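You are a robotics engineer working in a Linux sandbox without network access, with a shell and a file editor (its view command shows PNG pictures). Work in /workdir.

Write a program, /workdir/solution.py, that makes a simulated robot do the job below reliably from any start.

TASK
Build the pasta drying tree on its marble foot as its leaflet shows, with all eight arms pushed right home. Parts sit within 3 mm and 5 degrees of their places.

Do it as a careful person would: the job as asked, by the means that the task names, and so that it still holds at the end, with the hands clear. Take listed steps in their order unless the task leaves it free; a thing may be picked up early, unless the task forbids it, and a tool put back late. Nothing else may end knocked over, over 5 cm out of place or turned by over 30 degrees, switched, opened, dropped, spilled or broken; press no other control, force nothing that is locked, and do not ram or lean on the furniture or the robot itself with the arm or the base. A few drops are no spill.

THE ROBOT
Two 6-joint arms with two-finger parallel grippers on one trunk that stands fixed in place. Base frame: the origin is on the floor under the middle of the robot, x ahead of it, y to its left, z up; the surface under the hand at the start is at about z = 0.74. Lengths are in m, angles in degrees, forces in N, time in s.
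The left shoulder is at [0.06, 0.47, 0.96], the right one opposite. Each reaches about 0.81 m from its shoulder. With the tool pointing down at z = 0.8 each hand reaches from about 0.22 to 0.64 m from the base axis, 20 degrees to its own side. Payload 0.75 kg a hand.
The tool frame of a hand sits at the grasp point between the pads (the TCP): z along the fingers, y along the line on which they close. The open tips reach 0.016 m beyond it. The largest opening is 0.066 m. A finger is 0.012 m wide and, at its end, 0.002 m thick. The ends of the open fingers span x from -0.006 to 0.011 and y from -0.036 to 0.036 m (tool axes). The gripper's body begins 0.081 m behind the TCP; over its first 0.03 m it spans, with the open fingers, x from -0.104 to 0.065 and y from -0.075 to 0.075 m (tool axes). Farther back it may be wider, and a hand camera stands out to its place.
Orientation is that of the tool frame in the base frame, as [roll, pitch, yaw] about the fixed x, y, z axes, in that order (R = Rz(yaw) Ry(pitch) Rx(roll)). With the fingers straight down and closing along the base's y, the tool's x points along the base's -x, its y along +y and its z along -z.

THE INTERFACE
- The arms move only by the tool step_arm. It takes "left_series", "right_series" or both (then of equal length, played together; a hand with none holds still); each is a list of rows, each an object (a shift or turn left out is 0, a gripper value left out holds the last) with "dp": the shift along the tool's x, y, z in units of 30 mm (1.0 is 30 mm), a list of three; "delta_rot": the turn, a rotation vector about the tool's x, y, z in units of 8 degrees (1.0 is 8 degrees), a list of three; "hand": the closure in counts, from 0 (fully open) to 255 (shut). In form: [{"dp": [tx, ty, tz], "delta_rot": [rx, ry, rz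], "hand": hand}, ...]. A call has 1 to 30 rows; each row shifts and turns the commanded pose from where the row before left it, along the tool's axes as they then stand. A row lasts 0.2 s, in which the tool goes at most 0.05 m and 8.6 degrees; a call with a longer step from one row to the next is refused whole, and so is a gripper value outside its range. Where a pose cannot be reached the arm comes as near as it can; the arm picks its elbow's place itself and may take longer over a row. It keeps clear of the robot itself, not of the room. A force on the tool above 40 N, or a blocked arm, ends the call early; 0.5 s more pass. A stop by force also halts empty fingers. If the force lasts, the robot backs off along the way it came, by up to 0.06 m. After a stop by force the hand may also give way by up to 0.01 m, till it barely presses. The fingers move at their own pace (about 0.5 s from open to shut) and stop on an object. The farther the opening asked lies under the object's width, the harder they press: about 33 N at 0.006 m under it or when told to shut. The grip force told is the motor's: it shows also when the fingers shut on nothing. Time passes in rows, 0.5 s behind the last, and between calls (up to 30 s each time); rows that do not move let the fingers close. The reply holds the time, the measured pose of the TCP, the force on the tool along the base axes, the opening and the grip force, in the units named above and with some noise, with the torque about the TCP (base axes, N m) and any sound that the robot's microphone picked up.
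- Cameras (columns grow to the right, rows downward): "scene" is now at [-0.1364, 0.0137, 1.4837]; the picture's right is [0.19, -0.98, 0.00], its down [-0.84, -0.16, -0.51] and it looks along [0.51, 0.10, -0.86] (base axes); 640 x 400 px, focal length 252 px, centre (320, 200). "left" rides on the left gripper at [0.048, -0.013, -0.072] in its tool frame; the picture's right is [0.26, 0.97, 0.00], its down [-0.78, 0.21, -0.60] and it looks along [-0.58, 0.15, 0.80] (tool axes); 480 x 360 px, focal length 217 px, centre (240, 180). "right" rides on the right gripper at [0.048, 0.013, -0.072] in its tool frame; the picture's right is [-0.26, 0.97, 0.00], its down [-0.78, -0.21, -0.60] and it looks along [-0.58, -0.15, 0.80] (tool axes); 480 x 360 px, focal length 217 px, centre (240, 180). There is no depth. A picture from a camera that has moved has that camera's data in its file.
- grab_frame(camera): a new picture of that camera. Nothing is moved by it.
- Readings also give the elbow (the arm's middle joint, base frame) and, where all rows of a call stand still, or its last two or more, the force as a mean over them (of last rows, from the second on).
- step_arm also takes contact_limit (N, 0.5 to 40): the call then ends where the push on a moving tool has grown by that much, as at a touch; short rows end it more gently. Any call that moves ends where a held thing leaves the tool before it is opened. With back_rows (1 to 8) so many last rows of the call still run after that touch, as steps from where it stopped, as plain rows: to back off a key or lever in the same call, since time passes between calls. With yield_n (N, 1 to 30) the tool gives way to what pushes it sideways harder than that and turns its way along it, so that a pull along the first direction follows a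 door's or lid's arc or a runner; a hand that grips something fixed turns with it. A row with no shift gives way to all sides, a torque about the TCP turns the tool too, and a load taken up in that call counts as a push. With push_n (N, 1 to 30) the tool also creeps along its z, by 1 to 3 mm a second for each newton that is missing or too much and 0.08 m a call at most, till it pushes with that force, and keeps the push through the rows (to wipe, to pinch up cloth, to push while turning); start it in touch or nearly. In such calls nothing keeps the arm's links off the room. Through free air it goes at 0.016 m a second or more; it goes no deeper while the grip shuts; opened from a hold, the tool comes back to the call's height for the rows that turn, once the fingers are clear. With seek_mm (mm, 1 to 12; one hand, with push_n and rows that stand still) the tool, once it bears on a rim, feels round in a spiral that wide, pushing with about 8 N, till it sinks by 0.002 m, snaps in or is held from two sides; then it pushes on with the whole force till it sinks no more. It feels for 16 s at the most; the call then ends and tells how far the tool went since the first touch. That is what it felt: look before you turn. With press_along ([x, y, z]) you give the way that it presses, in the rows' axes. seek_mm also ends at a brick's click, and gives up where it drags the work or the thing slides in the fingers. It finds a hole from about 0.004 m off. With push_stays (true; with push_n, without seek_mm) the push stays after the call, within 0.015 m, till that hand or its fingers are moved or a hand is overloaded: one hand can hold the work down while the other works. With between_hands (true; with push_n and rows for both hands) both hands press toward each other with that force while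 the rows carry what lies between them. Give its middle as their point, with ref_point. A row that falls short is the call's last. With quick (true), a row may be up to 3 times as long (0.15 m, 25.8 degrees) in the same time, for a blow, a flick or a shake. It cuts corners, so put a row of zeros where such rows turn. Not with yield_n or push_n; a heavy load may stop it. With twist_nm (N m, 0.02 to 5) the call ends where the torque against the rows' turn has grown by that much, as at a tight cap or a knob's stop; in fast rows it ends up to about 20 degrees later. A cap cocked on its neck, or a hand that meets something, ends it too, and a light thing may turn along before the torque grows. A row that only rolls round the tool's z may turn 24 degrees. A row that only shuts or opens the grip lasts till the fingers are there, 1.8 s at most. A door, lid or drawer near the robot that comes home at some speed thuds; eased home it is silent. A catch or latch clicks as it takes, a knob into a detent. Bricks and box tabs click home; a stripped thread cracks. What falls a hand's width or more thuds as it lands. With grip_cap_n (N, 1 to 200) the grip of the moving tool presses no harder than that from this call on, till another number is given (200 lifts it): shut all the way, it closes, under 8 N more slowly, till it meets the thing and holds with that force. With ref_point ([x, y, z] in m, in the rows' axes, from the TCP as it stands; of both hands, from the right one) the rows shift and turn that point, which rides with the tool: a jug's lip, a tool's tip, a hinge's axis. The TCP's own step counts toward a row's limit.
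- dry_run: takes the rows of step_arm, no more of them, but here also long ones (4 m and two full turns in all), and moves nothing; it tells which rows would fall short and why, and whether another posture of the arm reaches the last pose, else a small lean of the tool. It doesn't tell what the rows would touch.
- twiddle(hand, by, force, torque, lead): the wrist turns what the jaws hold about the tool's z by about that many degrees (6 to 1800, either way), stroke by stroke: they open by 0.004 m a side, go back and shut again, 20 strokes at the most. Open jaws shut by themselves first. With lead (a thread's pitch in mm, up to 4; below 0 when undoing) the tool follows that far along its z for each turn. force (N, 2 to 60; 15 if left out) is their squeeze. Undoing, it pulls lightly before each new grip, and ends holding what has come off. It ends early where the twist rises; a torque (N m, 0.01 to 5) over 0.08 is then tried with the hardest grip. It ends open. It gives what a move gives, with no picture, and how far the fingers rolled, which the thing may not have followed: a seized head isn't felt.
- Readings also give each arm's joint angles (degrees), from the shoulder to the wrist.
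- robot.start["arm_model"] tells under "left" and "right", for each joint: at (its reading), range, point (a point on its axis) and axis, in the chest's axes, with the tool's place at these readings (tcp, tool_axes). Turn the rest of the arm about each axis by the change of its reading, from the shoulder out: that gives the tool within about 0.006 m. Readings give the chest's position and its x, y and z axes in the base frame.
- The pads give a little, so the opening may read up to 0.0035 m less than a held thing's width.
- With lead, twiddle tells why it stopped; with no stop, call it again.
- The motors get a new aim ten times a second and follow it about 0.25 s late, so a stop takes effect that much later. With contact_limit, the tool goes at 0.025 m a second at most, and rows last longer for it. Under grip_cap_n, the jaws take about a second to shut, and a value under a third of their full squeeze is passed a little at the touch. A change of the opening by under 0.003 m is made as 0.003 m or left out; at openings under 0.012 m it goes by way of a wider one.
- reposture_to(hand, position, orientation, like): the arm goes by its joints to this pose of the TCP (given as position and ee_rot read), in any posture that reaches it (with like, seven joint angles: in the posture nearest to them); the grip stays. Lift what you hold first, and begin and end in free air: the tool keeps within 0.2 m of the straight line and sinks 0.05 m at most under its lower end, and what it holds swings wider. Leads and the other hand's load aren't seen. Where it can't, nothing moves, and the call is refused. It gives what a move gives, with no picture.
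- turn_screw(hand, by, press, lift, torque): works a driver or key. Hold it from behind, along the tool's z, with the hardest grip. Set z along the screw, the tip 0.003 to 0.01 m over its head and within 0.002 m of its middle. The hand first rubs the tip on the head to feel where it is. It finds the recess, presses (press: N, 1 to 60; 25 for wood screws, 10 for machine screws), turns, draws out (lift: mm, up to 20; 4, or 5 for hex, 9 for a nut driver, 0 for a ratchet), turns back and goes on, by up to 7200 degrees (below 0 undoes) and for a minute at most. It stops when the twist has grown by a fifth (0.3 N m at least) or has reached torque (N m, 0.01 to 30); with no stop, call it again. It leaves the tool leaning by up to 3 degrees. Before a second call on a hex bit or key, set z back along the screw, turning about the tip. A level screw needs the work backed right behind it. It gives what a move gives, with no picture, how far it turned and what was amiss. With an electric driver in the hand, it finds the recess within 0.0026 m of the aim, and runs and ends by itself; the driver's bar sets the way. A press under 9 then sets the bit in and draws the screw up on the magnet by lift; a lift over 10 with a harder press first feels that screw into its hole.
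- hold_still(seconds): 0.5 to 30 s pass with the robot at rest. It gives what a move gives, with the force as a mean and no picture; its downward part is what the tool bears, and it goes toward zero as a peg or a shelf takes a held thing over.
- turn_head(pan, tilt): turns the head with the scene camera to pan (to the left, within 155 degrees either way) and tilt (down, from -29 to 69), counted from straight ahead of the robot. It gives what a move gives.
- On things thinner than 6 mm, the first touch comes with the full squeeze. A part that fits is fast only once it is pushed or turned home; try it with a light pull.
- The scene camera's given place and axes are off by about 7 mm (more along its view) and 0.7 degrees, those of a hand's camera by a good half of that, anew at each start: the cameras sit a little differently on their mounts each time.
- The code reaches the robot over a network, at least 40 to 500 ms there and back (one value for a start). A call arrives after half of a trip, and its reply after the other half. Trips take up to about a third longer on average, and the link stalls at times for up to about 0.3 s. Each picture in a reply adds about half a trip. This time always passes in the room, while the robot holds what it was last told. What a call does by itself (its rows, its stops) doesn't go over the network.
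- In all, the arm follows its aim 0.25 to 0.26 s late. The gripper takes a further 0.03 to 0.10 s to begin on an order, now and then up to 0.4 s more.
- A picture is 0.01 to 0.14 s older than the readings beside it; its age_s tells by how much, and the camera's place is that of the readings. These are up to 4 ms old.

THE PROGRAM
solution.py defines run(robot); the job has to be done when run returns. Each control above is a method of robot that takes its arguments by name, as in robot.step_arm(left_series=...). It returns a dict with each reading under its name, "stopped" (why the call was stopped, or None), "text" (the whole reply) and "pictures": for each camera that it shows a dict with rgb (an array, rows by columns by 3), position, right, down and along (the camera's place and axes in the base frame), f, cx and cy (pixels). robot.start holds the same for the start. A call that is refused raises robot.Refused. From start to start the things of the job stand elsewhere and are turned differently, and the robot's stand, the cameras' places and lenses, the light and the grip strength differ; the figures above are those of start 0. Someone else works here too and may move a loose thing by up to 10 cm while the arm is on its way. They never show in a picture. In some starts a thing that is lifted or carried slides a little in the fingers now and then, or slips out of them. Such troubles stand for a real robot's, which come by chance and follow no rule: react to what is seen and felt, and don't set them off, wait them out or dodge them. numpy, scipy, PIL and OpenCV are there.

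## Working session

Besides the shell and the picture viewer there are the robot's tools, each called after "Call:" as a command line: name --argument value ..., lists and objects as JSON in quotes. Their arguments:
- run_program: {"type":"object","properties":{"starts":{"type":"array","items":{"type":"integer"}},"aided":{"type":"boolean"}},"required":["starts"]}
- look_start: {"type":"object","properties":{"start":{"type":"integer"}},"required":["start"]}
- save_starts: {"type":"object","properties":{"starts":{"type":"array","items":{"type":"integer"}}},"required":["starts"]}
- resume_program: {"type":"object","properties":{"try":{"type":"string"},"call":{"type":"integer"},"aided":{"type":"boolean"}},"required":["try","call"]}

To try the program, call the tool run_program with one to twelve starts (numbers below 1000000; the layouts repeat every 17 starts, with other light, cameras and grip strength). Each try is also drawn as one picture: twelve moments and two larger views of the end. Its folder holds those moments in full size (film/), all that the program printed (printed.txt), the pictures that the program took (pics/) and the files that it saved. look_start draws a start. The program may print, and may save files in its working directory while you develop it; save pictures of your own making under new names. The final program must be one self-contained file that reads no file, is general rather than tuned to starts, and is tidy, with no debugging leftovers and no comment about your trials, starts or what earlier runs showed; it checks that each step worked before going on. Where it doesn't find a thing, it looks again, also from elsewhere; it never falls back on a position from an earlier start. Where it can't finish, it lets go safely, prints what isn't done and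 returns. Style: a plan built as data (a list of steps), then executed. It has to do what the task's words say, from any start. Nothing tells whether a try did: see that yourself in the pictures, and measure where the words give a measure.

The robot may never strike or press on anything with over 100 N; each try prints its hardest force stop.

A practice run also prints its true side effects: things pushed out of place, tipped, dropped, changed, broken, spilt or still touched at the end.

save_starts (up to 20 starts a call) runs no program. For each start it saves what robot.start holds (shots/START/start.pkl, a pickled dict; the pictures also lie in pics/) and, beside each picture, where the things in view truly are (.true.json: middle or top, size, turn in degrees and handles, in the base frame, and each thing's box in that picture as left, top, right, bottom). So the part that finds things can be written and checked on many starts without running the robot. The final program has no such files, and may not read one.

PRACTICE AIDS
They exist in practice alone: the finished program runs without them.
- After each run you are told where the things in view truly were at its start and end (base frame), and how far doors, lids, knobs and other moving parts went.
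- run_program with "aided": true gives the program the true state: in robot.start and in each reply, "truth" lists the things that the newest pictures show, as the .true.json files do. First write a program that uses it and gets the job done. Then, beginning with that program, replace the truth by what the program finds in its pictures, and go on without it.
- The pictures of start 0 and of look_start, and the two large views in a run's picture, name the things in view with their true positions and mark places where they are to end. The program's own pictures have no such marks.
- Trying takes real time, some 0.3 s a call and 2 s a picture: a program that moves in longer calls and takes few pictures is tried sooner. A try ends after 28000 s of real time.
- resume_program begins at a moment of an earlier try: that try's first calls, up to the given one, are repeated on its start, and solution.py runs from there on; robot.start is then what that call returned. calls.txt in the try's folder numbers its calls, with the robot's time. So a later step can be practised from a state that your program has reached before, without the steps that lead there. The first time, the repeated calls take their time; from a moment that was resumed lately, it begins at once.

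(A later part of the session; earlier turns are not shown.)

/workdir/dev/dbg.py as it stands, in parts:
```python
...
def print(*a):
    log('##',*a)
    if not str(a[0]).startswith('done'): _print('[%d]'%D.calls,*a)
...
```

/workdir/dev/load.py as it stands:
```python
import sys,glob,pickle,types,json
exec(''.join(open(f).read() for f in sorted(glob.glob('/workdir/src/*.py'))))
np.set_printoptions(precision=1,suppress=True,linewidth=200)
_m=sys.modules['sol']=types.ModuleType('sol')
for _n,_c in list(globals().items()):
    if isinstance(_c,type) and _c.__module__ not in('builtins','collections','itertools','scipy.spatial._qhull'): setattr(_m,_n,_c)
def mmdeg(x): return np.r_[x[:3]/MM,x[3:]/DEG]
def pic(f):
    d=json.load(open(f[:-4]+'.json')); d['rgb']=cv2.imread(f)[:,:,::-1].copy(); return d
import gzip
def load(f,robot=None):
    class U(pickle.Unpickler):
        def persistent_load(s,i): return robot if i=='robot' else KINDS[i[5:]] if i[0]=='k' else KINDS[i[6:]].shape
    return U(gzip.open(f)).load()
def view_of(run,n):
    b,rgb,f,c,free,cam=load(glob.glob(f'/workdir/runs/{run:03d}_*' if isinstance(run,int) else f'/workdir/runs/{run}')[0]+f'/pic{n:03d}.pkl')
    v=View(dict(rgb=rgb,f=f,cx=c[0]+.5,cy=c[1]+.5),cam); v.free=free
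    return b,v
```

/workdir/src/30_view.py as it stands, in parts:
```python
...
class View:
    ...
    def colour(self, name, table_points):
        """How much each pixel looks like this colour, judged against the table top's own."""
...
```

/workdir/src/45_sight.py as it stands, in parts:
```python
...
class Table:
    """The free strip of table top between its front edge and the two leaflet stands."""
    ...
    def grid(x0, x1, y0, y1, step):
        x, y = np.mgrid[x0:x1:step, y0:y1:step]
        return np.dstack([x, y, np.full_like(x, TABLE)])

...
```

Call:
run_program --starts '[260,261,262,263,264,265,266,267,268,269,270,271]' --aided true

```text
start 260: the program ran to its end; ended at 1346 s after 619 calls; force stops 0; side effects: none; picture: runs/052_start260/film.png
truly, at the start (base frame, m): marble foot middle [0.421, -0.003, 0.76], turned 179.0 degrees; tall column middle [0.567, -0.003, 0.812], turned -67.0 degrees; dark hub middle [0.427, 0.343, 0.765], turned -118.0 degrees; short spacer middle [0.302, 0.192, 0.767], turned 3.0 degrees; teal hub middle [0.452, 0.211, 0.765], turned -26.0 degrees; ball finial middle [0.297, 0.299, 0.766], turned 116.0 degrees; drying arm middle [0.301, -0.182, 0.761], turned 0.0 degrees; drying arm middle [0.336, -0.183, 0.761], turned 0.0 degrees; drying arm middle [0.371, -0.185, 0.761], turned 0.0 degrees; drying arm middle [0.406, -0.187, 0.761], turned 0.0 degrees; drying arm middle [0.441, -0.189, 0.761], turned 0.0 degrees; drying arm middle [0.476, -0.191, 0.761], turned 0.0 degrees; drying arm middle [0.511, -0.192, 0.761], turned 0.0 degrees; drying arm middle [0.546, -0.194, 0.761], turned 0.0 degrees; arm rest middle [0.424, -0.188, 0.75], turned -93.0 degrees; leaflet middle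 [0.715, -0.225, 0.873], turned -89.0 degrees
truly, at the end (base frame, m): marble foot middle [0.368, 0.035, 0.76], turned -44.0 degrees; tall column middle [0.368, 0.034, 0.838], turned 136.0 degrees; dark hub middle [0.368, 0.034, 0.921], turned 46.0 degrees; short spacer middle [0.368, 0.034, 0.959], turned 46.0 degrees; teal hub middle [0.368, 0.034, 0.997], turned 47.0 degrees; ball finial middle [0.368, 0.034, 1.034], turned 47.0 degrees; drying arm middle [0.449, 0.038, 0.919], turned -178.0 degrees; drying arm middle [0.364, 0.116, 0.919], turned -88.0 degrees; drying arm middle [0.286, 0.031, 0.919], turned -83.0 degrees; drying arm middle [0.371, -0.047, 0.919], turned 7.0 degrees; drying arm middle [0.426, -0.023, 0.995], turned 49.0 degrees; drying arm middle [0.424, 0.093, 0.995], turned -133.0 degrees; drying arm middle [0.31, 0.091, 0.995], turned -44.0 degrees; drying arm middle [0.311, -0.024, 0.995], turned 46.0 degrees
[114] trouble (put the column on the foot): the column could not be taken as it lay
[619] calls 619 pics 141 cpu 70

start 261: the program ran to its end; ended at 1185 s after 589 calls; force stops 0; side effects: none; picture: runs/052_start261/film.png
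truly, at the start (base frame, m): marble foot middle [0.385, 0.021, 0.76], turned -90.0 degrees; tall column middle [0.459, 0.196, 0.812], turned -146.0 degrees; dark hub middle [0.533, -0.007, 0.765], turned 164.0 degrees; short spacer middle [0.436, 0.314, 0.767], turned 58.0 degrees; teal hub middle [0.53, 0.114, 0.765], turned -104.0 degrees; ball finial middle [0.543, 0.317, 0.766], turned 117.0 degrees; drying arm middle [0.284, -0.232, 0.761], turned 0.0 degrees; drying arm middle [0.319, -0.234, 0.761], turned 0.0 degrees; drying arm middle [0.354, -0.236, 0.761], turned 0.0 degrees; drying arm middle [0.389, -0.237, 0.761], turned 0.0 degrees; drying arm middle [0.424, -0.239, 0.761], turned 0.0 degrees; drying arm middle [0.459, -0.24, 0.761], turned 0.0 degrees; drying arm middle [0.494, -0.242, 0.761], turned 0.0 degrees; drying arm middle [0.529, -0.243, 0.761], turned 0.0 degrees; arm rest middle [0.406, -0.238, 0.75], turned -93.0 degrees; leaflet middle [0.694, -0.177, 0.873], turned -89.0 degrees
truly, at the end (base frame, m): marble foot middle [0.39, 0.023, 0.76], turned 53.0 degrees; tall column middle [0.39, 0.023, 0.838], turned -128.0 degrees; dark hub middle [0.39, 0.023, 0.921], turned -39.0 degrees; short spacer middle [0.39, 0.023, 0.959], turned 140.0 degrees; teal hub middle [0.39, 0.023, 0.997], turned 50.0 degrees; ball finial middle [0.39, 0.024, 1.034], turned 50.0 degrees; drying arm middle [0.471, 0.034, 0.919], turned -174.0 degrees; drying arm middle [0.38, 0.104, 0.919], turned -84.0 degrees; drying arm middle [0.309, 0.013, 0.919], turned 6.0 degrees; drying arm middle [0.401, -0.057, 0.919], turned 97.0 degrees; drying arm middle [0.452, -0.031, 0.995], turned 139.0 degrees; drying arm middle [0.442, 0.087, 0.995], turned -130.0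 degrees; drying arm middle [0.327, 0.075, 0.995], turned -39.0 degrees; drying arm middle [0.337, -0.038, 0.995], turned 49.0 degrees
[589] calls 589 pics 140 cpu 80

start 262: the program ran to its end; ended at 1217 s after 628 calls; force stops 0; side effects: none; picture: runs/052_start262/film.png
truly, at the start (base frame, m): marble foot middle [0.32, -0.057, 0.76], turned -83.0 degrees; tall column middle [0.38, 0.242, 0.812], turned -6.0 degrees; dark hub middle [0.277, 0.326, 0.765], turned 88.0 degrees; short spacer middle [0.498, 0.088, 0.767], turned 150.0 degrees; teal hub middle [0.331, 0.13, 0.765], turned 128.0 degrees; ball finial middle [0.238, 0.121, 0.766], turned -81.0 degrees; drying arm middle [0.248, -0.308, 0.761], turned 0.0 degrees; drying arm middle [0.283, -0.31, 0.761], turned 0.0 degrees; drying arm middle [0.318, -0.313, 0.761], turned 0.0 degrees; drying arm middle [0.353, -0.316, 0.761], turned 0.0 degrees; drying arm middle [0.388, -0.319, 0.761], turned 0.0 degrees; drying arm middle [0.423, -0.321, 0.761], turned 0.0 degrees; drying arm middle [0.458, -0.324, 0.761], turned 0.0 degrees; drying arm middle [0.492, -0.327, 0.761], turned 0.0 degrees; arm rest middle [0.37, -0.317, 0.75], turned -94.0 degrees; leaflet middle [0.651, 0.16, 0.873], turned 90.0 degrees
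truly, at the end (base frame, m): marble foot middle [0.326, -0.056, 0.76], turned 41.0 degrees; tall column middle [0.326, -0.056, 0.838], turned 130.0 degrees; dark hub middle [0.326, -0.056, 0.921], turned -141.0 degrees; short spacer middle [0.326, -0.056, 0.959], turned -52.0 degrees; teal hub middle [0.326, -0.056, 0.997], turned 126.0 degrees; ball finial middle [0.327, -0.056, 1.034], turned 36.0 degrees; drying arm middle [0.407, -0.063, 0.919], turned 89.0 degrees; drying arm middle [0.333, 0.025, 0.919], turned -95.0 degrees; drying arm middle [0.245, -0.05, 0.919], turned -6.0 degrees; drying arm middle [0.32, -0.138, 0.919], turned 84.0 degrees; drying arm middle [0.374, -0.122, 0.995], turned 126.0 degrees; drying arm middle [0.392, -0.008, 0.995], turned -144.0 degrees; drying arm middle [0.279, 0.009, 0.995], turned -54.0 degrees; drying arm middle [0.26, -0.102, 0.995], turned 35.0 degrees; arm rest middle [0.374, -0.318, 0.75], turned -95.0 degrees
[628] calls 628 pics 136 cpu 69

start 263: the program ran to its end; ended at 1560 s after 788 calls; force stops 0; side effects: none; picture: runs/052_start263/film.png
truly, at the start (base frame, m): marble foot middle [0.385, -0.126, 0.76], turned -154.0 degrees; tall column middle [0.524, 0.3, 0.812], turned -17.0 degrees; dark hub middle [0.325, 0.267, 0.765], turned 166.0 degrees; short spacer middle [0.514, 0.115, 0.767], turned -25.0 degrees; teal hub middle [0.515, 0.028, 0.765], turned 176.0 degrees; ball finial middle [0.509, 0.225, 0.766], turned -60.0 degrees; drying arm middle [0.318, -0.359, 0.761], turned 0.0 degrees; drying arm middle [0.353, -0.36, 0.761], turned 0.0 degrees; drying arm middle [0.388, -0.361, 0.761], turned 0.0 degrees; drying arm middle [0.423, -0.361, 0.761], turned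 0.0 degrees; drying arm middle [0.458, -0.362, 0.761], turned 0.0 degrees; drying arm middle [0.493, -0.363, 0.761], turned 0.0 degrees; drying arm middle [0.528, -0.363, 0.761], turned 0.0 degrees; drying arm middle [0.563, -0.364, 0.761], turned 0.0 degrees; arm rest middle [0.44, -0.362, 0.75], turned -91.0 degrees; leaflet middle [0.701, 0.16, 0.873], turned 90.0 degrees
truly, at the end (base frame, m): marble foot middle [0.38, -0.032, 0.76], turned -52.0 degrees; tall column middle [0.38, -0.032, 0.838], turned -52.0 degrees; dark hub middle [0.381, -0.032, 0.921], turned -52.0 degrees; short spacer middle [0.381, -0.032, 0.959], turned 37.0 degrees; teal hub middle [0.381, -0.032, 0.997], turned -143.0 degrees; ball finial middle [0.38, -0.031, 1.034], turned -143.0 degrees; drying arm middle [0.462, -0.04, 0.919], turned 174.0 degrees; drying arm middle [0.389, 0.049, 0.919], turned -97.0 degrees; drying arm middle [0.299, -0.024, 0.919], turned -7.0 degrees; drying arm middle [0.372, -0.113, 0.919], turned 84.0 degrees; drying arm middle [0.428, -0.098, 0.995], turned 127.0 degrees; drying arm middle [0.446, 0.017, 0.995], turned -143.0 degrees; drying arm middle [0.331, 0.033, 0.995], turned -53.0 degrees; drying arm middle [0.315, -0.079, 0.995], turned 37.0 degrees; arm rest middle [0.433, -0.363, 0.75], turned -92.0 degrees
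[83] trouble (bring the foot within reach): the foot slipped in the left hand
[138] trouble (put the dark hub on the column): the dark hub is turned another way
[200] trouble (push arm 1 of 4 home in the dark hub): the arm 5 does not go into its fit
[356] trouble (push arm 4 of 4 home in the dark hub): the arm 6 does not go into its fit
[524] trouble (push arm 2 of 4 home in the teal hub): the arm 1 does not go into its fit
[596] trouble (push arm 3 of 4 home in the teal hub): the arm 2 does not go into its fit
[672] trouble (push arm 4 of 4 home in the teal hub): the arm 4 does not go into its fit
[688] trouble (push arm 4 of 4 home in the teal hub): the arm 4 does not go into its fit
[743] trouble (put the finial on the teal hub): the left arm can't reach a pose
[752] trouble (put the finial on the teal hub): the finial lay awkwardly in the hand
[788] calls 788 pics 174 cpu 85

start 264: the program ran to its end; ended at 1372 s after 627 calls; force stops 0; side effects: none; picture: runs/052_start264/film.png
truly, at the start (base frame, m): marble foot middle [0.528, -0.201, 0.76], turned 156.0 degrees; tall column middle [0.541, -0.041, 0.812], turned -84.0 degrees; dark hub middle [0.578, 0.095, 0.765], turned -117.0 degrees; short spacer middle [0.43, 0.268, 0.767], turned -32.0 degrees; teal hub middle [0.46, 0.118, 0.765], turned -74.0 degrees; ball finial middle [0.635, 0.297, 0.766], turned 76.0 degrees; drying arm middle [0.365, -0.41, 0.761], turned 0.0 degrees; drying arm middle [0.4, -0.411, 0.761], turned 0.0 degrees; drying arm middle [0.435, -0.412, 0.761], turned 0.0 degrees; drying arm middle [0.47, -0.413, 0.761], turned 0.0 degrees; drying arm middle [0.505, -0.414, 0.761], turned 0.0 degrees; drying arm middle [0.54, -0.416, 0.761], turned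 0.0 degrees; drying arm middle [0.575, -0.417, 0.761], turned 0.0 degrees; drying arm middle [0.61, -0.418, 0.761], turned 0.0 degrees; arm rest middle [0.488, -0.414, 0.75], turned -92.0 degrees
truly, at the end (base frame, m): marble foot middle [0.423, -0.002, 0.76], turned -127.0 degrees; tall column middle [0.423, -0.002, 0.838], turned 53.0 degrees; dark hub middle [0.423, -0.002, 0.921], turned -37.0 degrees; short spacer middle [0.424, -0.002, 0.959], turned 53.0 degrees; teal hub middle [0.424, -0.002, 0.997], turned 52.0 degrees; ball finial middle [0.423, -0.002, 1.034], turned 52.0 degrees; drying arm middle [0.504, 0.012, 0.919], turned -171.0 degrees; drying arm middle [0.41, 0.079, 0.919], turned -81.0 degrees; drying arm middle [0.343, -0.015, 0.919], turned 9.0 degrees; drying arm middle [0.437, -0.082, 0.919], turned 99.0 degrees; drying arm middle [0.488, -0.053, 0.995], turned 142.0 degrees; drying arm middle [0.475, 0.062, 0.995], turned -129.0 degrees; drying arm middle [0.361, 0.05, 0.995], turned -39.0 degrees; drying arm middle [0.374, -0.065, 0.995], turned 52.0 degrees; arm rest middle [0.492, -0.414, 0.75], turned -92.0 degrees
[91] trouble (bring the foot within reach): the foot was not seen where it should be
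[627] calls 627 pics 147 cpu 78

start 265: the program ran to its end; ended at 1171 s after 592 calls; force stops 0; side effects: none; picture: runs/052_start265/film.png
truly, at the start (base frame, m): marble foot middle [0.592, 0.084, 0.76], turned 7.0 degrees; tall column middle [0.539, 0.215, 0.812], turned -3.0 degrees; dark hub middle [0.43, 0.099, 0.765], turned -98.0 degrees; short spacer middle [0.591, 0.31, 0.767], turned -44.0 degrees; teal hub middle [0.686, 0.382, 0.765], turned 150.0 degrees; ball finial middle [0.488, 0.406, 0.766], turned 172.0 degrees; drying arm middle [0.457, -0.254, 0.761], turned 0.0 degrees; drying arm middle [0.491, -0.262, 0.761], turned 0.0 degrees; drying arm middle [0.525, -0.269, 0.761], turned 0.0 degrees; drying arm middle [0.559, -0.276, 0.761], turned 0.0 degrees; drying arm middle [0.594, -0.283, 0.761], turned 0.0 degrees; drying arm middle [0.628, -0.29, 0.761], turned 0.0 degrees; drying arm middle [0.662, -0.297, 0.761], turned 0.0 degrees; drying arm middle [0.696, -0.304, 0.761], turned 0.0 degrees; arm rest middle [0.577, -0.279, 0.75], turned -102.0 degrees
truly, at the end (base frame, m): marble foot middle [0.504, 0.075, 0.76], turned 146.0 degrees; tall column middle [0.504, 0.075, 0.838], turned -124.0 degrees; dark hub middle [0.504, 0.075, 0.921], turned 56.0 degrees; short spacer middle [0.504, 0.075, 0.959], turned -35.0 degrees; teal hub middle [0.504, 0.075, 0.997], turned 144.0 degrees; ball finial middle [0.504, 0.075, 1.034], turned -125.0 degrees; drying arm middle [0.583, 0.092, 0.919], turned -169.0 degrees; drying arm middle [0.486, 0.155, 0.919], turned -79.0 degrees; drying arm middle [0.424, 0.057, 0.919], turned 11.0 degrees; drying arm middle [0.521, -0.005, 0.919], turned 101.0 degrees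; drying arm middle [0.569, 0.026, 0.995], turned 144.0 degrees; drying arm middle [0.551, 0.141, 0.995], turned -125.0 degrees; drying arm middle [0.438, 0.123, 0.995], turned -36.0 degrees; drying arm middle [0.456, 0.009, 0.995], turned 140.0 degrees
[57] trouble (bring the foot within reach): the foot slipped in the left hand
[535] trouble (push arm 4 of 4 home in the teal hub): the arm 1 does not go into its fit
[592] calls 592 pics 137 cpu 67

start 266: the program ran to its end; ended at 1163 s after 556 calls; force stops 0; side effects: none; picture: runs/052_start266/film.png
truly, at the start (base frame, m): marble foot middle [0.411, -0.083, 0.76], turned -102.0 degrees; tall column middle [0.493, 0.049, 0.812], turned 121.0 degrees; dark hub middle [0.562, 0.122, 0.765], turned 3.0 degrees; short spacer middle [0.4, 0.31, 0.767], turned 59.0 degrees; teal hub middle [0.374, 0.121, 0.765], turned -41.0 degrees; ball finial middle [0.44, 0.23, 0.766], turned -104.0 degrees; drying arm middle [0.314, -0.283, 0.761], turned 0.0 degrees; drying arm middle [0.349, -0.283, 0.761], turned 0.0 degrees; drying arm middle [0.384, -0.282, 0.761], turned 0.0 degrees; drying arm middle [0.419, -0.281, 0.761], turned 0.0 degrees; drying arm middle [0.454, -0.281, 0.761], turned 0.0 degrees; drying arm middle [0.489, -0.28, 0.761], turned 0.0 degrees; drying arm middle [0.524, -0.279, 0.761], turned 0.0 degrees; drying arm middle [0.559, -0.279, 0.761], turned 0.0 degrees; arm rest middle [0.437, -0.281, 0.75], turned -89.0 degrees; leaflet middle [0.742, -0.224, 0.873], turned -90.0 degrees
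truly, at the end (base frame, m): marble foot middle [0.39, -0.028, 0.76], turned 48.0 degrees; tall column middle [0.39, -0.028, 0.838], turned -42.0 degrees; dark hub middle [0.39, -0.028, 0.921], turned 139.0 degrees; short spacer middle [0.39, -0.028, 0.959], turned 138.0 degrees; teal hub middle [0.391, -0.028, 0.997], turned -44.0 degrees; ball finial middle [0.391, -0.028, 1.034], turned -44.0 degrees; drying arm middle [0.473, -0.021, 0.919], turned -176.0 degrees; drying arm middle [0.383, 0.053, 0.919], turned -86.0 degrees; drying arm middle [0.309, -0.036, 0.919], turned 4.0 degrees; drying arm middle [0.398, -0.109, 0.919], turned 94.0 degrees; drying arm middle [0.449, -0.085, 0.995], turned 136.0 degrees; drying arm middle [0.446, 0.032, 0.995], turned -133.0 degrees; drying arm middle [0.331, 0.027, 0.995], turned -43.0 degrees; drying arm middle [0.333, -0.086, 0.995], turned 46.0 degrees
[556] calls 556 pics 128 cpu 65

start 267: the program ran to its end; ended at 1276 s after 655 calls; force stops 0; side effects: none; picture: runs/052_start267/film.png
truly, at the start (base frame, m): marble foot middle [0.461, -0.118, 0.76], turned -67.0 degrees; tall column middle [0.403, 0.245, 0.812], turned 57.0 degrees; dark hub middle [0.336, 0.034, 0.765], turned -96.0 degrees; short spacer middle [0.313, 0.148, 0.767], turned 9.0 degrees; teal hub middle [0.31, -0.142, 0.765], turned -15.0 degrees; ball finial middle [0.452, 0.103, 0.766], turned -171.0 degrees; drying arm middle [0.282, -0.427, 0.761], turned 0.0 degrees; drying arm middle [0.314, -0.414, 0.761], turned 0.0 degrees; drying arm middle [0.346, -0.4, 0.761], turned 0.0 degrees; drying arm middle [0.379, -0.387, 0.761], turned 0.0 degrees; drying arm middle [0.411, -0.373, 0.761], turned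 0.0 degrees; drying arm middle [0.443, -0.36, 0.761], turned 0.0 degrees; drying arm middle [0.476, -0.347, 0.761], turned 0.0 degrees; drying arm middle [0.508, -0.333, 0.761], turned 0.0 degrees; arm rest middle [0.395, -0.38, 0.75], turned -68.0 degrees; leaflet middle [0.716, -0.326, 0.873], turned -89.0 degrees
truly, at the end (base frame, m): marble foot middle [0.395, -0.039, 0.76], turned 45.0 degrees; tall column middle [0.396, -0.039, 0.838], turned 44.0 degrees; dark hub middle [0.396, -0.039, 0.921], turned -46.0 degrees; short spacer middle [0.396, -0.039, 0.959], turned 134.0 degrees; teal hub middle [0.396, -0.039, 0.997], turned -136.0 degrees; ball finial middle [0.396, -0.039, 1.034], turned -46.0 degrees; drying arm middle [0.477, -0.038, 0.919], turned 180.0 degrees; drying arm middle [0.395, 0.042, 0.919], turned -90.0 degrees; drying arm middle [0.314, -0.04, 0.919], turned 0.0 degrees; drying arm middle [0.396, -0.121, 0.919], turned 90.0 degrees; drying arm middle [0.451, -0.099, 0.995], turned 134.0 degrees; drying arm middle [0.455, 0.016, 0.995], turned -137.0 degrees; drying arm middle [0.338, 0.019, 0.995], turned -46.0 degrees; drying arm middle [0.337, -0.095, 0.995], turned 44.0 degrees; arm rest middle [0.401, -0.378, 0.75], turned -68.0 degrees
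[655] calls 655 pics 149 cpu 73

start 268: the program ran to its end; ended at 1186 s after 596 calls; force stops 0; side effects: none; picture: runs/052_start268/film.png
truly, at the start (base frame, m): marble foot middle [0.442, 0.049, 0.76], turned 16.0 degrees; tall column middle [0.532, 0.43, 0.812], turned 176.0 degrees; dark hub middle [0.411, 0.479, 0.765], turned 130.0 degrees; short spacer middle [0.576, 0.068, 0.767], turned 90.0 degrees; teal hub middle [0.438, 0.326, 0.765], turned 13.0 degrees; ball finial middle [0.429, 0.197, 0.766], turned 49.0 degrees; drying arm middle [0.348, -0.18, 0.761], turned 0.0 degrees; drying arm middle [0.382, -0.186, 0.761], turned 0.0 degrees; drying arm middle [0.417, -0.191, 0.761], turned 0.0 degrees; drying arm middle [0.451, -0.197, 0.761], turned 0.0 degrees; drying arm middle [0.486, -0.202, 0.761], turned 0.0 degrees; drying arm middle [0.52, -0.208, 0.761], turned 0.0 degrees; drying arm middle [0.555, -0.213, 0.761], turned 0.0 degrees; drying arm middle [0.589, -0.219, 0.761], turned 0.0 degrees; arm rest middle [0.468, -0.2, 0.75], turned -99.0 degrees
truly, at the end (base frame, m): marble foot middle [0.448, 0.057, 0.76], turned 154.0 degrees; tall column middle [0.448, 0.057, 0.838], turned -27.0 degrees; dark hub middle [0.448, 0.058, 0.921], turned -117.0 degrees; short spacer middle [0.448, 0.058, 0.959], turned 62.0 degrees; teal hub middle [0.448, 0.058, 0.997], turned 151.0 degrees; ball finial middle [0.448, 0.058, 1.034], turned 151.0 degrees; drying arm middle [0.525, 0.084, 0.919], turned -162.0 degrees; drying arm middle [0.421, 0.135, 0.919], turned -72.0 degrees; drying arm middle [0.371, 0.031, 0.919], turned 18.0 degrees; drying arm middle [0.475, -0.02, 0.919], turned -165.0 degrees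; drying arm middle [0.519, 0.018, 0.995], turned -123.0 degrees; drying arm middle [0.489, 0.128, 0.995], turned -35.0 degrees; drying arm middle [0.377, 0.097, 0.995], turned 57.0 degrees; drying arm middle [0.407, -0.013, 0.995], turned 60.0 degrees
[596] calls 596 pics 134 cpu 72

start 269: the program ran to its end; ended at 930 s after 405 calls; force stops 0; side effects: none; picture: runs/052_start269/film.png
truly, at the start (base frame, m): marble foot middle [0.543, 0.049, 0.76], turned -77.0 degrees; tall column middle [0.46, 0.291, 0.812], turned -79.0 degrees; dark hub middle [0.576, 0.352, 0.765], turned 170.0 degrees; short spacer middle [0.594, 0.257, 0.767], turned -32.0 degrees; teal hub middle [0.478, 0.194, 0.765], turned 51.0 degrees; ball finial middle [0.371, 0.295, 0.766], turned 179.0 degrees; drying arm middle [0.392, -0.175, 0.761], turned 0.0 degrees; drying arm middle [0.424, -0.189, 0.761], turned 0.0 degrees; drying arm middle [0.456, -0.204, 0.761], turned 0.0 degrees; drying arm middle [0.488, -0.218, 0.761], turned 0.0 degrees; drying arm middle [0.52, -0.232, 0.761], turned 0.0 degrees; drying arm middle [0.552, -0.246, 0.761], turned 0.0 degrees; drying arm middle [0.585, -0.26, 0.761], turned 0.0 degrees; drying arm middle [0.617, -0.274, 0.761], turned 0.0 degrees; arm rest middle [0.504, -0.225, 0.75], turned -114.0 degrees; leaflet middle [0.799, -0.17, 0.873], turned -90.0 degrees
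truly, at the end (base frame, m): marble foot middle [0.543, 0.049, 0.76], turned -77.0 degrees; tall column middle [0.46, 0.291, 0.812], turned -79.0 degrees; dark hub middle [0.576, 0.352, 0.765], turned 170.0 degrees; short spacer middle [0.594, 0.257, 0.767], turned -32.0 degrees; teal hub middle [0.478, 0.194, 0.765], turned 51.0 degrees; ball finial middle [0.371, 0.295, 0.766], turned 179.0 degrees; drying arm middle [0.392, -0.175, 0.761], turned 0.0 degrees; drying arm middle [0.424, -0.189, 0.761], turned 0.0 degrees; drying arm middle [0.456, -0.204, 0.761], turned 0.0 degrees; drying arm middle [0.488, -0.218, 0.761], turned 0.0 degrees; drying arm middle [0.52, -0.232, 0.761], turned 0.0 degrees; drying arm middle [0.552, -0.246, 0.761], turned 0.0 degrees; drying arm middle [0.585, -0.26, 0.761], turned 0.0 degrees; drying arm middle [0.617, -0.274, 0.761], turned 0.0 degrees
[34] trouble (find the parts): the foot is not to be found
[60] trouble (find the parts): the foot is not to be found
[86] trouble (find the parts): the foot is not to be found
[112] trouble (find the parts): the foot is not to be found
[138] trouble (find the parts): the foot is not to be found
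[166] trouble (find the parts): the foot is not to be found
[194] trouble (find the parts): the foot is not to be found
[220] trouble (find the parts): the foot is not to be found
[246] trouble (find the parts): the foot is not to be found
[272] trouble (find the parts): the foot is not to be found
[298] trouble (find the parts): the foot is not to be found
[324] trouble (find the parts): the foot is not to be found
[352] trouble (find the parts): the foot is not to be found
[378] trouble (find the parts): the foot is not to be found
[404] trouble (find the parts): the foot is not to be found
[405] not done: find the parts
[405] calls 405 pics 186 cpu 101

start 270: the program ran to its end; ended at 1337 s after 655 calls; force stops 0; side effects: none; picture: runs/052_start270/film.png
truly, at the start (base frame, m): marble foot middle [0.479, -0.098, 0.76], turned -124.0 degrees; tall column middle [0.558, 0.173, 0.812], turned 100.0 degrees; dark hub middle [0.392, 0.33, 0.765], turned 35.0 degrees; short spacer middle [0.615, 0.067, 0.767], turned 137.0 degrees; teal hub middle [0.535, 0.06, 0.765], turned 120.0 degrees; ball finial middle [0.384, 0.22, 0.766], turned -92.0 degrees; drying arm middle [0.361, -0.364, 0.761], turned 0.0 degrees; drying arm middle [0.395, -0.357, 0.761], turned 0.0 degrees; drying arm middle [0.429, -0.351, 0.761], turned 0.0 degrees; drying arm middle [0.464, -0.345, 0.761], turned 0.0 degrees; drying arm middle [0.498, -0.338, 0.761], turned 0.0 degrees; drying arm middle [0.533, -0.332, 0.761], turned 0.0 degrees; drying arm middle [0.567, -0.325, 0.761], turned 0.0 degrees; drying arm middle [0.602, -0.319, 0.761], turned 0.0 degrees; arm rest middle [0.481, -0.341, 0.75], turned -80.0 degrees; leaflet middle [0.756,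 -0.273, 0.873], turned -89.0 degrees
truly, at the end (base frame, m): marble foot middle [0.427, -0.004, 0.76], turned -44.0 degrees; tall column middle [0.427, -0.004, 0.838], turned 137.0 degrees; dark hub middle [0.427, -0.004, 0.921], turned 47.0 degrees; short spacer middle [0.427, -0.004, 0.959], turned -134.0 degrees; teal hub middle [0.427, -0.005, 0.997], turned -44.0 degrees; ball finial middle [0.427, -0.005, 1.034], turned -44.0 degrees; drying arm middle [0.508, 0.0, 0.919], turned -177.0 degrees; drying arm middle [0.422, 0.078, 0.919], turned -87.0 degrees; drying arm middle [0.346, -0.009, 0.919], turned 3.0 degrees; drying arm middle [0.432, -0.086, 0.919], turned 93.0 degrees; drying arm middle [0.485, -0.061, 0.995], turned 136.0 degrees; drying arm middle [0.485, 0.052, 0.995], turned -135.0 degrees; drying arm middle [0.37, 0.053, 0.995], turned -45.0 degrees; drying arm middle [0.37, -0.062, 0.995], turned 45.0 degrees; arm rest middle [0.476, -0.342, 0.75], turned -80.0 degrees
[439] trouble (push arm 1 of 4 home in the teal hub): the arm 4 does not go into its fit
[655] calls 655 pics 141 cpu 80

start 271: the program ran to its end; ended at 1436 s after 589 calls; force stops 0; side effects: none; picture: runs/052_start271/film.png
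truly, at the start (base frame, m): marble foot middle [0.446, 0.03, 0.76], turned 91.0 degrees; tall column middle [0.539, 0.313, 0.812], turned -162.0 degrees; dark hub middle [0.423, 0.214, 0.765], turned 167.0 degrees; short spacer middle [0.338, 0.171, 0.767], turned 78.0 degrees; teal hub middle [0.538, 0.204, 0.765], turned 109.0 degrees; ball finial middle [0.425, 0.326, 0.766], turned 158.0 degrees; drying arm middle [0.324, -0.3, 0.761], turned 0.0 degrees; drying arm middle [0.359, -0.297, 0.761], turned 0.0 degrees; drying arm middle [0.394, -0.294, 0.761], turned 0.0 degrees; drying arm middle [0.429, -0.291, 0.761], turned 0.0 degrees; drying arm middle [0.464, -0.288, 0.761], turned 0.0 degrees; drying arm middle [0.498, -0.285, 0.761], turned 0.0 degrees; drying arm middle [0.533, -0.282, 0.761], turned 0.0 degrees; drying arm middle [0.568, -0.279, 0.761], turned 0.0 degrees; arm rest middle [0.446, -0.29, 0.75], turned -85.0 degrees; leaflet middle [0.699, -0.22, 0.873], turned -90.0 degrees
truly, at the end (base frame, m): marble foot middle [0.428, 0.028, 0.76], turned -128.0 degrees; tall column middle [0.428, 0.028, 0.838], turned -129.0 degrees; dark hub middle [0.428, 0.028, 0.921], turned 141.0 degrees; short spacer middle [0.428, 0.028, 0.959], turned 51.0 degrees; teal hub middle [0.428, 0.028, 0.997], turned -39.0 degrees; ball finial middle [0.429, 0.028, 1.034], turned 50.0 degrees; drying arm middle [0.51, 0.038, 0.919], turned -174.0 degrees; drying arm middle [0.419, 0.109, 0.919], turned -84.0 degrees; drying arm middle [0.348, 0.018, 0.919], turned 6.0 degrees; drying arm middle [0.438, -0.053, 0.919], turned 96.0 degrees; drying arm middle [0.491, -0.024, 0.995], turned 140.0 degrees; drying arm middle [0.481, 0.09, 0.995], turned -130.0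 degrees; drying arm middle [0.367, 0.081, 0.995], turned -40.0 degrees; drying arm middle [0.377, -0.035, 0.995], turned 137.0 degrees
[589] calls 589 pics 133 cpu 66
```

```bash
cd /workdir && head -70 runs/052_start269/log.txt | cut -c1-190; python - <<'E'
import cv2,numpy as np,glob
fs=sorted(glob.glob('/workdir/runs/052_start269/fit*.jpg'))[:12]
ims=[cv2.resize(cv2.imread(f),(480,360),interpolation=cv2.INTER_AREA) for f in fs]
for i,f in zip(ims,fs): cv2.putText(i,f[-7:-4],(4,16),0,0.6,(0,255,255),2)
cv2.imwrite('/tmp/m.png',np.vstack([np.hstack(ims[i:i+3]) for i in range(0,12,3)]))
E
```

```text
[2 1s]  pic 1 left
[2 1s]   calibrate left True [ 49.9 -15.2 -72.3]
[5 4s]  pic 2 right
[5 4s]   calibrate right True [ 46.3  10.4 -73.1]
[8 7s]  pic 3 scene
[8 7s]    settle travel left [ 2.9  0.3 -3.9 -0.1  1.  -0.1]
[9 12s]    settle travel right [-0.3  0.4  2.1 -0.2  0.1 -0.1]
[10 12s]  pic 4 right
[10 12s]      ident arm 1 OK 0.98/154 [ 526.6 -218.8  761. ]
[10 12s]      ident arm 2 OK 0.97/154 [ 561.4 -232.1  761. ]
[10 12s]      track arm 3 OK 0.99/126 [-3.6 -8.5  0.  -0.2  0.1 -0.1]
[10 12s]      reconsider arm 3 [ -0.    0.1 -28.2   0.    0.   -0. ]
[10 12s]      ident arm 3 OK 0.99/126 [ 499.1 -204.3  761. ]
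[10 12s]      ident arm 4 NO 0.87/104 [ 581.  -281.8  759.4]
[10 12s]      ident arm 4 NO 0.82/84 [ 573.  -300.1  759.3]
[10 12s]      ident arm 4 NO 0.98/97 [ 466.6 -192.2  761.7]
[10 12s]      ident arm 4 NO 0.82/84 [ 573.  -299.9  759.4]
[10 12s]      ident arm 4 NO 0.98/97 [ 466.6 -192.2  761.7]
[10 12s]      ident arm 4 NO 0.84/82 [ 460.8 -205.6  762.1]
[10 12s]    settle travel left [ 2.5  0.3 -4.  -0.1  1.  -0.1]
[11 17s]    settle travel right [ 0.9 -1.   0.1  0.  -0.   0.1]
[12 17s]  pic 5 right
[12 17s]      track arm 1 OK 1.00/178 [ 3.2 -2.6 -1.7 -0.7 -0.6  0.2]
[12 17s]      track arm 2 OK 0.99/179 [ 0.4 -0.1  0.1 -0.   0.3  0. ]
[12 17s]      track arm 3 OK 1.00/154 [-0.6 -0.6  0.2 -0.2 -0.3  0.1]
[12 17s]      ident arm 4 OK 1.00/140 [ 467.3 -195.8  761. ]
[12 17s]      ident arm 5 NO 0.99/125 [ 435.7 -182.1  760.9]
[12 17s]      ident arm 5 NO 0.80/118 [ 422.3 -122.3  761.5]
[12 17s]      ident arm 5 NO 0.75/160 [ 584.  -276.8  762.2]
[12 17s]      ident arm 5 NO 0.88/90 [ 422.8 -214.8  761.4]
[12 17s]      ident arm 5 NO 0.88/90 [ 422.9 -214.7  761.4]
[13 22s]    settle travel right [ 0.8 -0.8  1.4  0.1  0.1  0. ]
[14 27s]    settle travel left [ 3.  -0.9  1.6 -0.   0.   0. ]
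[15 27s]  pic 6 left
[15 27s]      ident column OK 0.91/194 [461.7 290.2 740. ]
[15 27s]      ident teal hub OK 0.91/242 [479.2 193.5 740. ]
[15 27s]    settle travel right [ 0.5 -0.8  1.6  0.1  0.2  0.1]
[16 29s]    settle travel left [ 0.3  0.2  0.7  0.2  0.1 -0.2]
[17 29s]  pic 7 left
[17 29s]      track column OK 0.93/174 [-0.2  1.3  0.1  0.   0.1  0. ]
[17 29s]      track teal hub OK 0.89/290 [ 0.6  0.2 -0.5  0.  -0.1  0.1]
[17 29s]    settle travel right [ 0.4 -0.9  1.6  0.1  0.2  0.1]
[18 34s]    settle travel left [ 0.4 -0.4  2.  -0.2  0.2 -0.2]
[19 34s]  pic 8 left
[19 34s]      track column OK 0.86/222 [-0.2  2.7  2.5  0.3 -0.   0.6]
[19 34s]      track teal hub OK 0.92/273 [ 0.  -0.  -0.1  0.1  0.  -0.1]
[19 34s]    settle travel right [ 0.3 -0.9  1.7  0.1  0.2 -0. ]
[20 39s]    settle travel left [ 0.1 -0.5  0.7  0.1 -0.   0.1]
[21 39s]  pic 9 left
[21 39s]      track teal hub OK 0.87/227 [-1.5 -1.4 -0.4 -0.2  0.2 -0.2]
[22 44s]    settle travel left [-0.  -1.9  0.8  0.2 -0.  -0.1]
[23 48s]    settle travel right [-0.3 -0.7 -1.8 -0.1  0.3 -0.2]
[24 48s]  pic 10 right
[24 48s]      track arm 1 OK 0.95/143 [ 1.2 -2.3  1.   0.  -0.2 -0.5]
[24 48s]      track arm 2 OK 0.92/142 [-0.2  0.1  0.6 -0.  -0.2  0. ]
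[24 48s]      track arm 3 OK 0.96/114 [-1.4 -1.   0.6 -0.5 -1.6  0.1]
[24 48s]      ident arm 5 NO 0.86/98 [ 582.  -278.7  760.9]
[24 48s]      ident arm 5 NO 0.82/87 [ 578.4 -287.6  760.7]
[24 48s]      ident arm 5 NO 0.82/87 [ 578.4 -287.5  760.7]
[24 48s]      ident arm 5 NO 0.87/93 [ 580.1 -283.3  760.8]
[24 48s]      ident arm 5 NO 0.83/89 [ 578.6 -287.   760.8]
[24 48s]      ident arm 5 NO 0.85/93 [ 580.1 -283.3  760.8]
[24 48s]    settle travel left [-0.  -1.8  0.8  0.2 -0.  -0.1]
[25 52s]    settle travel right [-0.1  0.4  0.3  0.   0.1  0.1]
[26 52s]  pic 11 right
[26 52s]      track column OK 0.90/312 [-8.7 20.9  8.4  1.  -0.8  1. ]
[26 52s]      track teal hub OK 0.87/274 [ 0.5 -3.8  1.4  0.4  0.   0.7]
[26 52s]      ident arm 5 NO 1.00/69 [ 431.5 -183.7  761.2]
[26 52s]      ident arm 5 NO 1.00/69 [ 431.5 -183.8  761.2]
[26 52s]      ident arm 5 NO 1.00/69 [ 431.5 -183.8  761.2]
```

View /tmp/m.png

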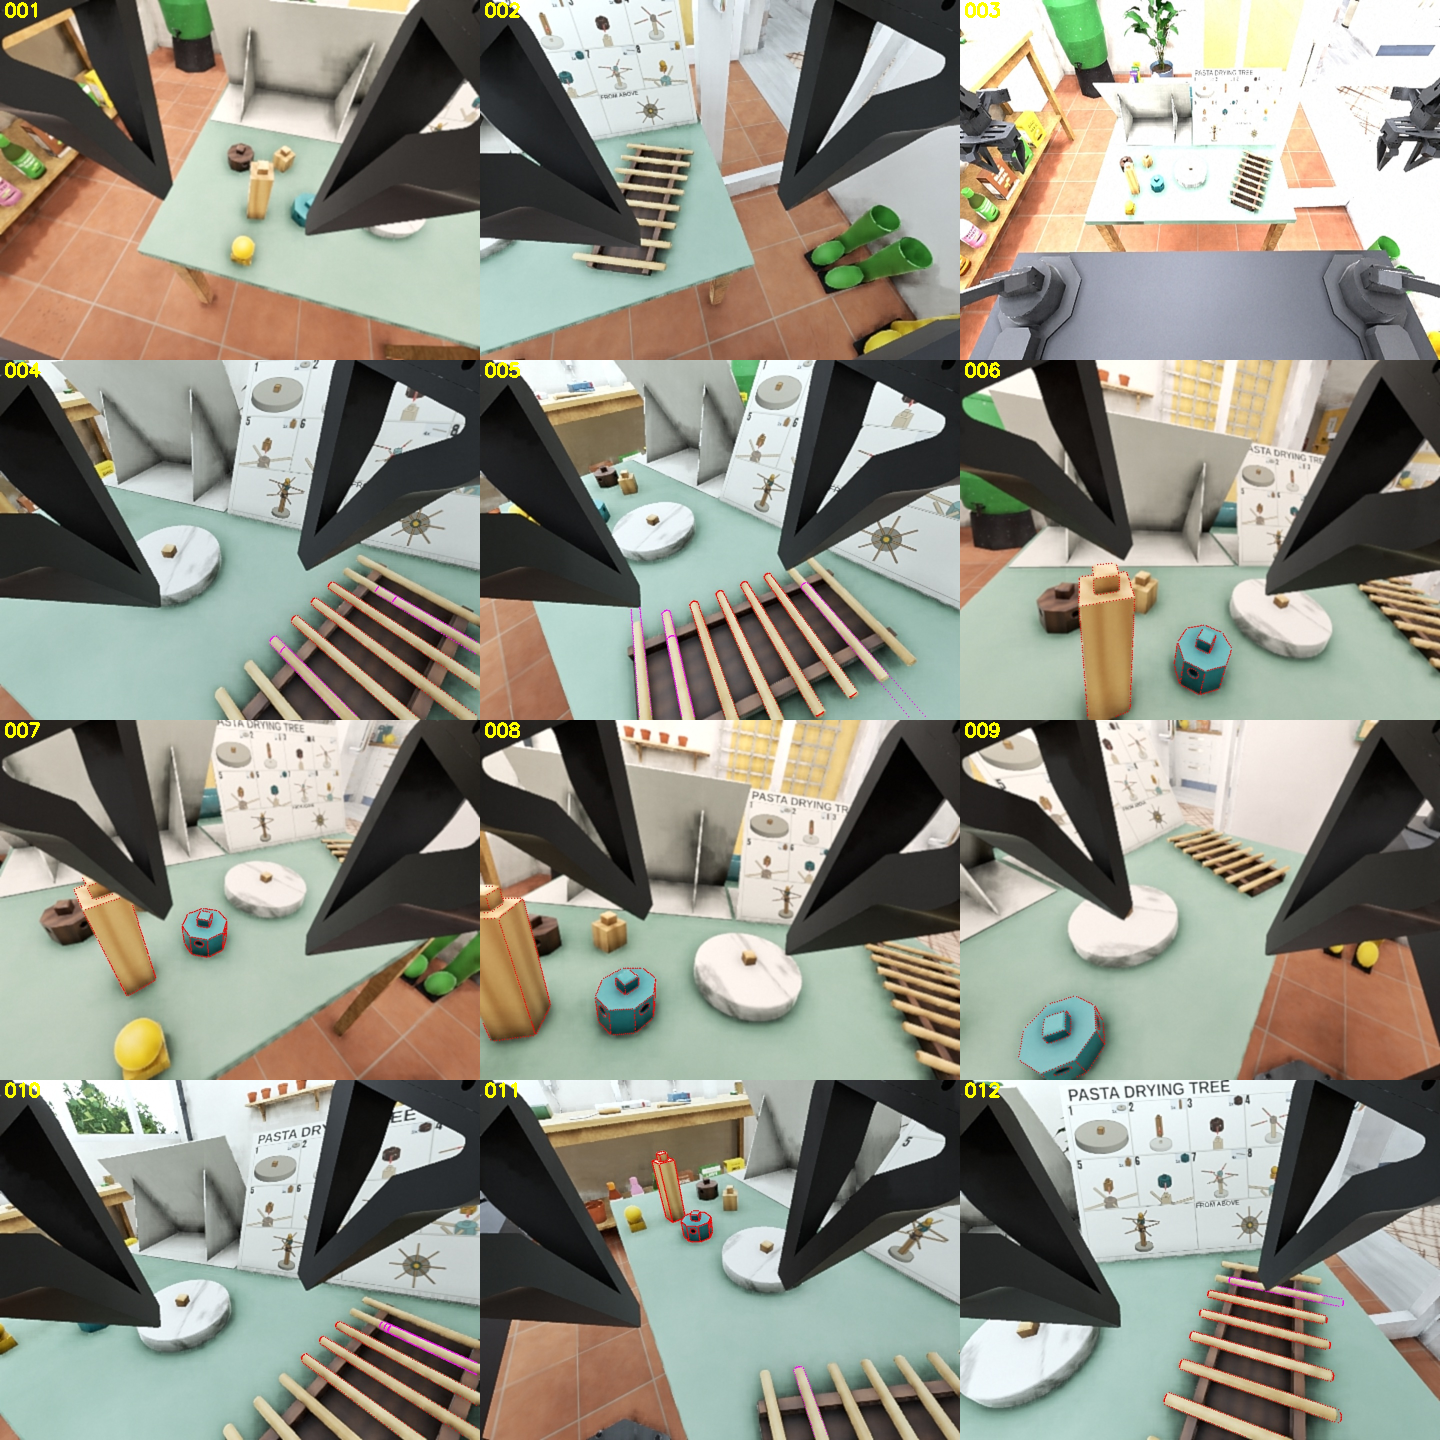

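```bash
cd /workdir && export OMP_NUM_THREADS=1 OPENBLAS_NUM_THREADS=1 && python - <<'E'
exec(open('/workdir/dev/load.py').read())
b,v=view_of('052_start269',3)
t=Table(v); print({k:round(float(x),3) if np.ndim(x)==0 else np.round(x,3).tolist() for k,x in vars(t).items() if x is not None})
m=v.colour('table',Table.grid(0.3,0.6,-0.35,0.4,0.01).reshape(-1,3))
print(np.median(v.camera.tints,axis=0),len(v.camera.tints))
im=np.vstack([v.rgb[130:270,150:480,::-1],np.dstack([m[130:270,150:480]*255]*3).astype(np.uint8)])
cv2.imwrite('/tmp/m.png',cv2.resize(im,None,fx=4,fy=4,interpolation=cv2.INTER_NEAREST))
print(v.rgb[230,250:400:15]); print(v.rgb[175,250:400:15])
E
ls dev/ shots | tr '\n' ' '
```

```text
{'right': -0.35, 'left': 0.29, 'middle': -0.03, 'front': 0.45, 'backs': [0.484, 0.546]}
[ 0.  -0.1  5.3] 759
[[254 254 254]
 [255 255 255]
 [255 255 255]
 [253 255 255]
 [253 254 254]
 [255 255 255]
 [254 254 254]
 [254 254 253]
 [243 255 254]
 [102  79  70]]
[[255 255 203]
 [250 252 252]
 [253 252 253]
 [253 253 253]
 [255 255 255]
 [253 255 255]
 [255 255 255]
 [255 255 255]
 [252 254 254]
 [250 233 213]]
dev/: __pycache__ bench_faint.py bench_find.py bench_load.py bench_rim.py bench_sag.py bench_tip.py bench_tumble.py common.py cover.py data.py dbg.py dims.py drops.py drv.py e1.py e10.py e2.py e3.py e4.py e5.py e6.py e7.py e8.py e9.py endcheck.py fake.py fuzz.py kin.py load.py models.py src_024 vis.py  shots: 0 1 10 100 101 102 103 104 105 106 107 108 109 11 110 111 112 113 114 115 116 117 118 119 12 120 121 122 123 124 125 126 127 128 129 13 130 131 132 133 134 135 136 137 138 139 14 140 141 142 143 144 145 146 147 148 149 15 150 151 152 153 154 155 156 157 158 159 16 160 161 162 163 164 165 166 167 168 169 170 171 172 173 174 175 176 177 178 179 180 181 182 183 184 185 186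 187 188 189 190 191 192 193 194 195 196 197 198 2 3 4 5 6 65 7 8 9 
```

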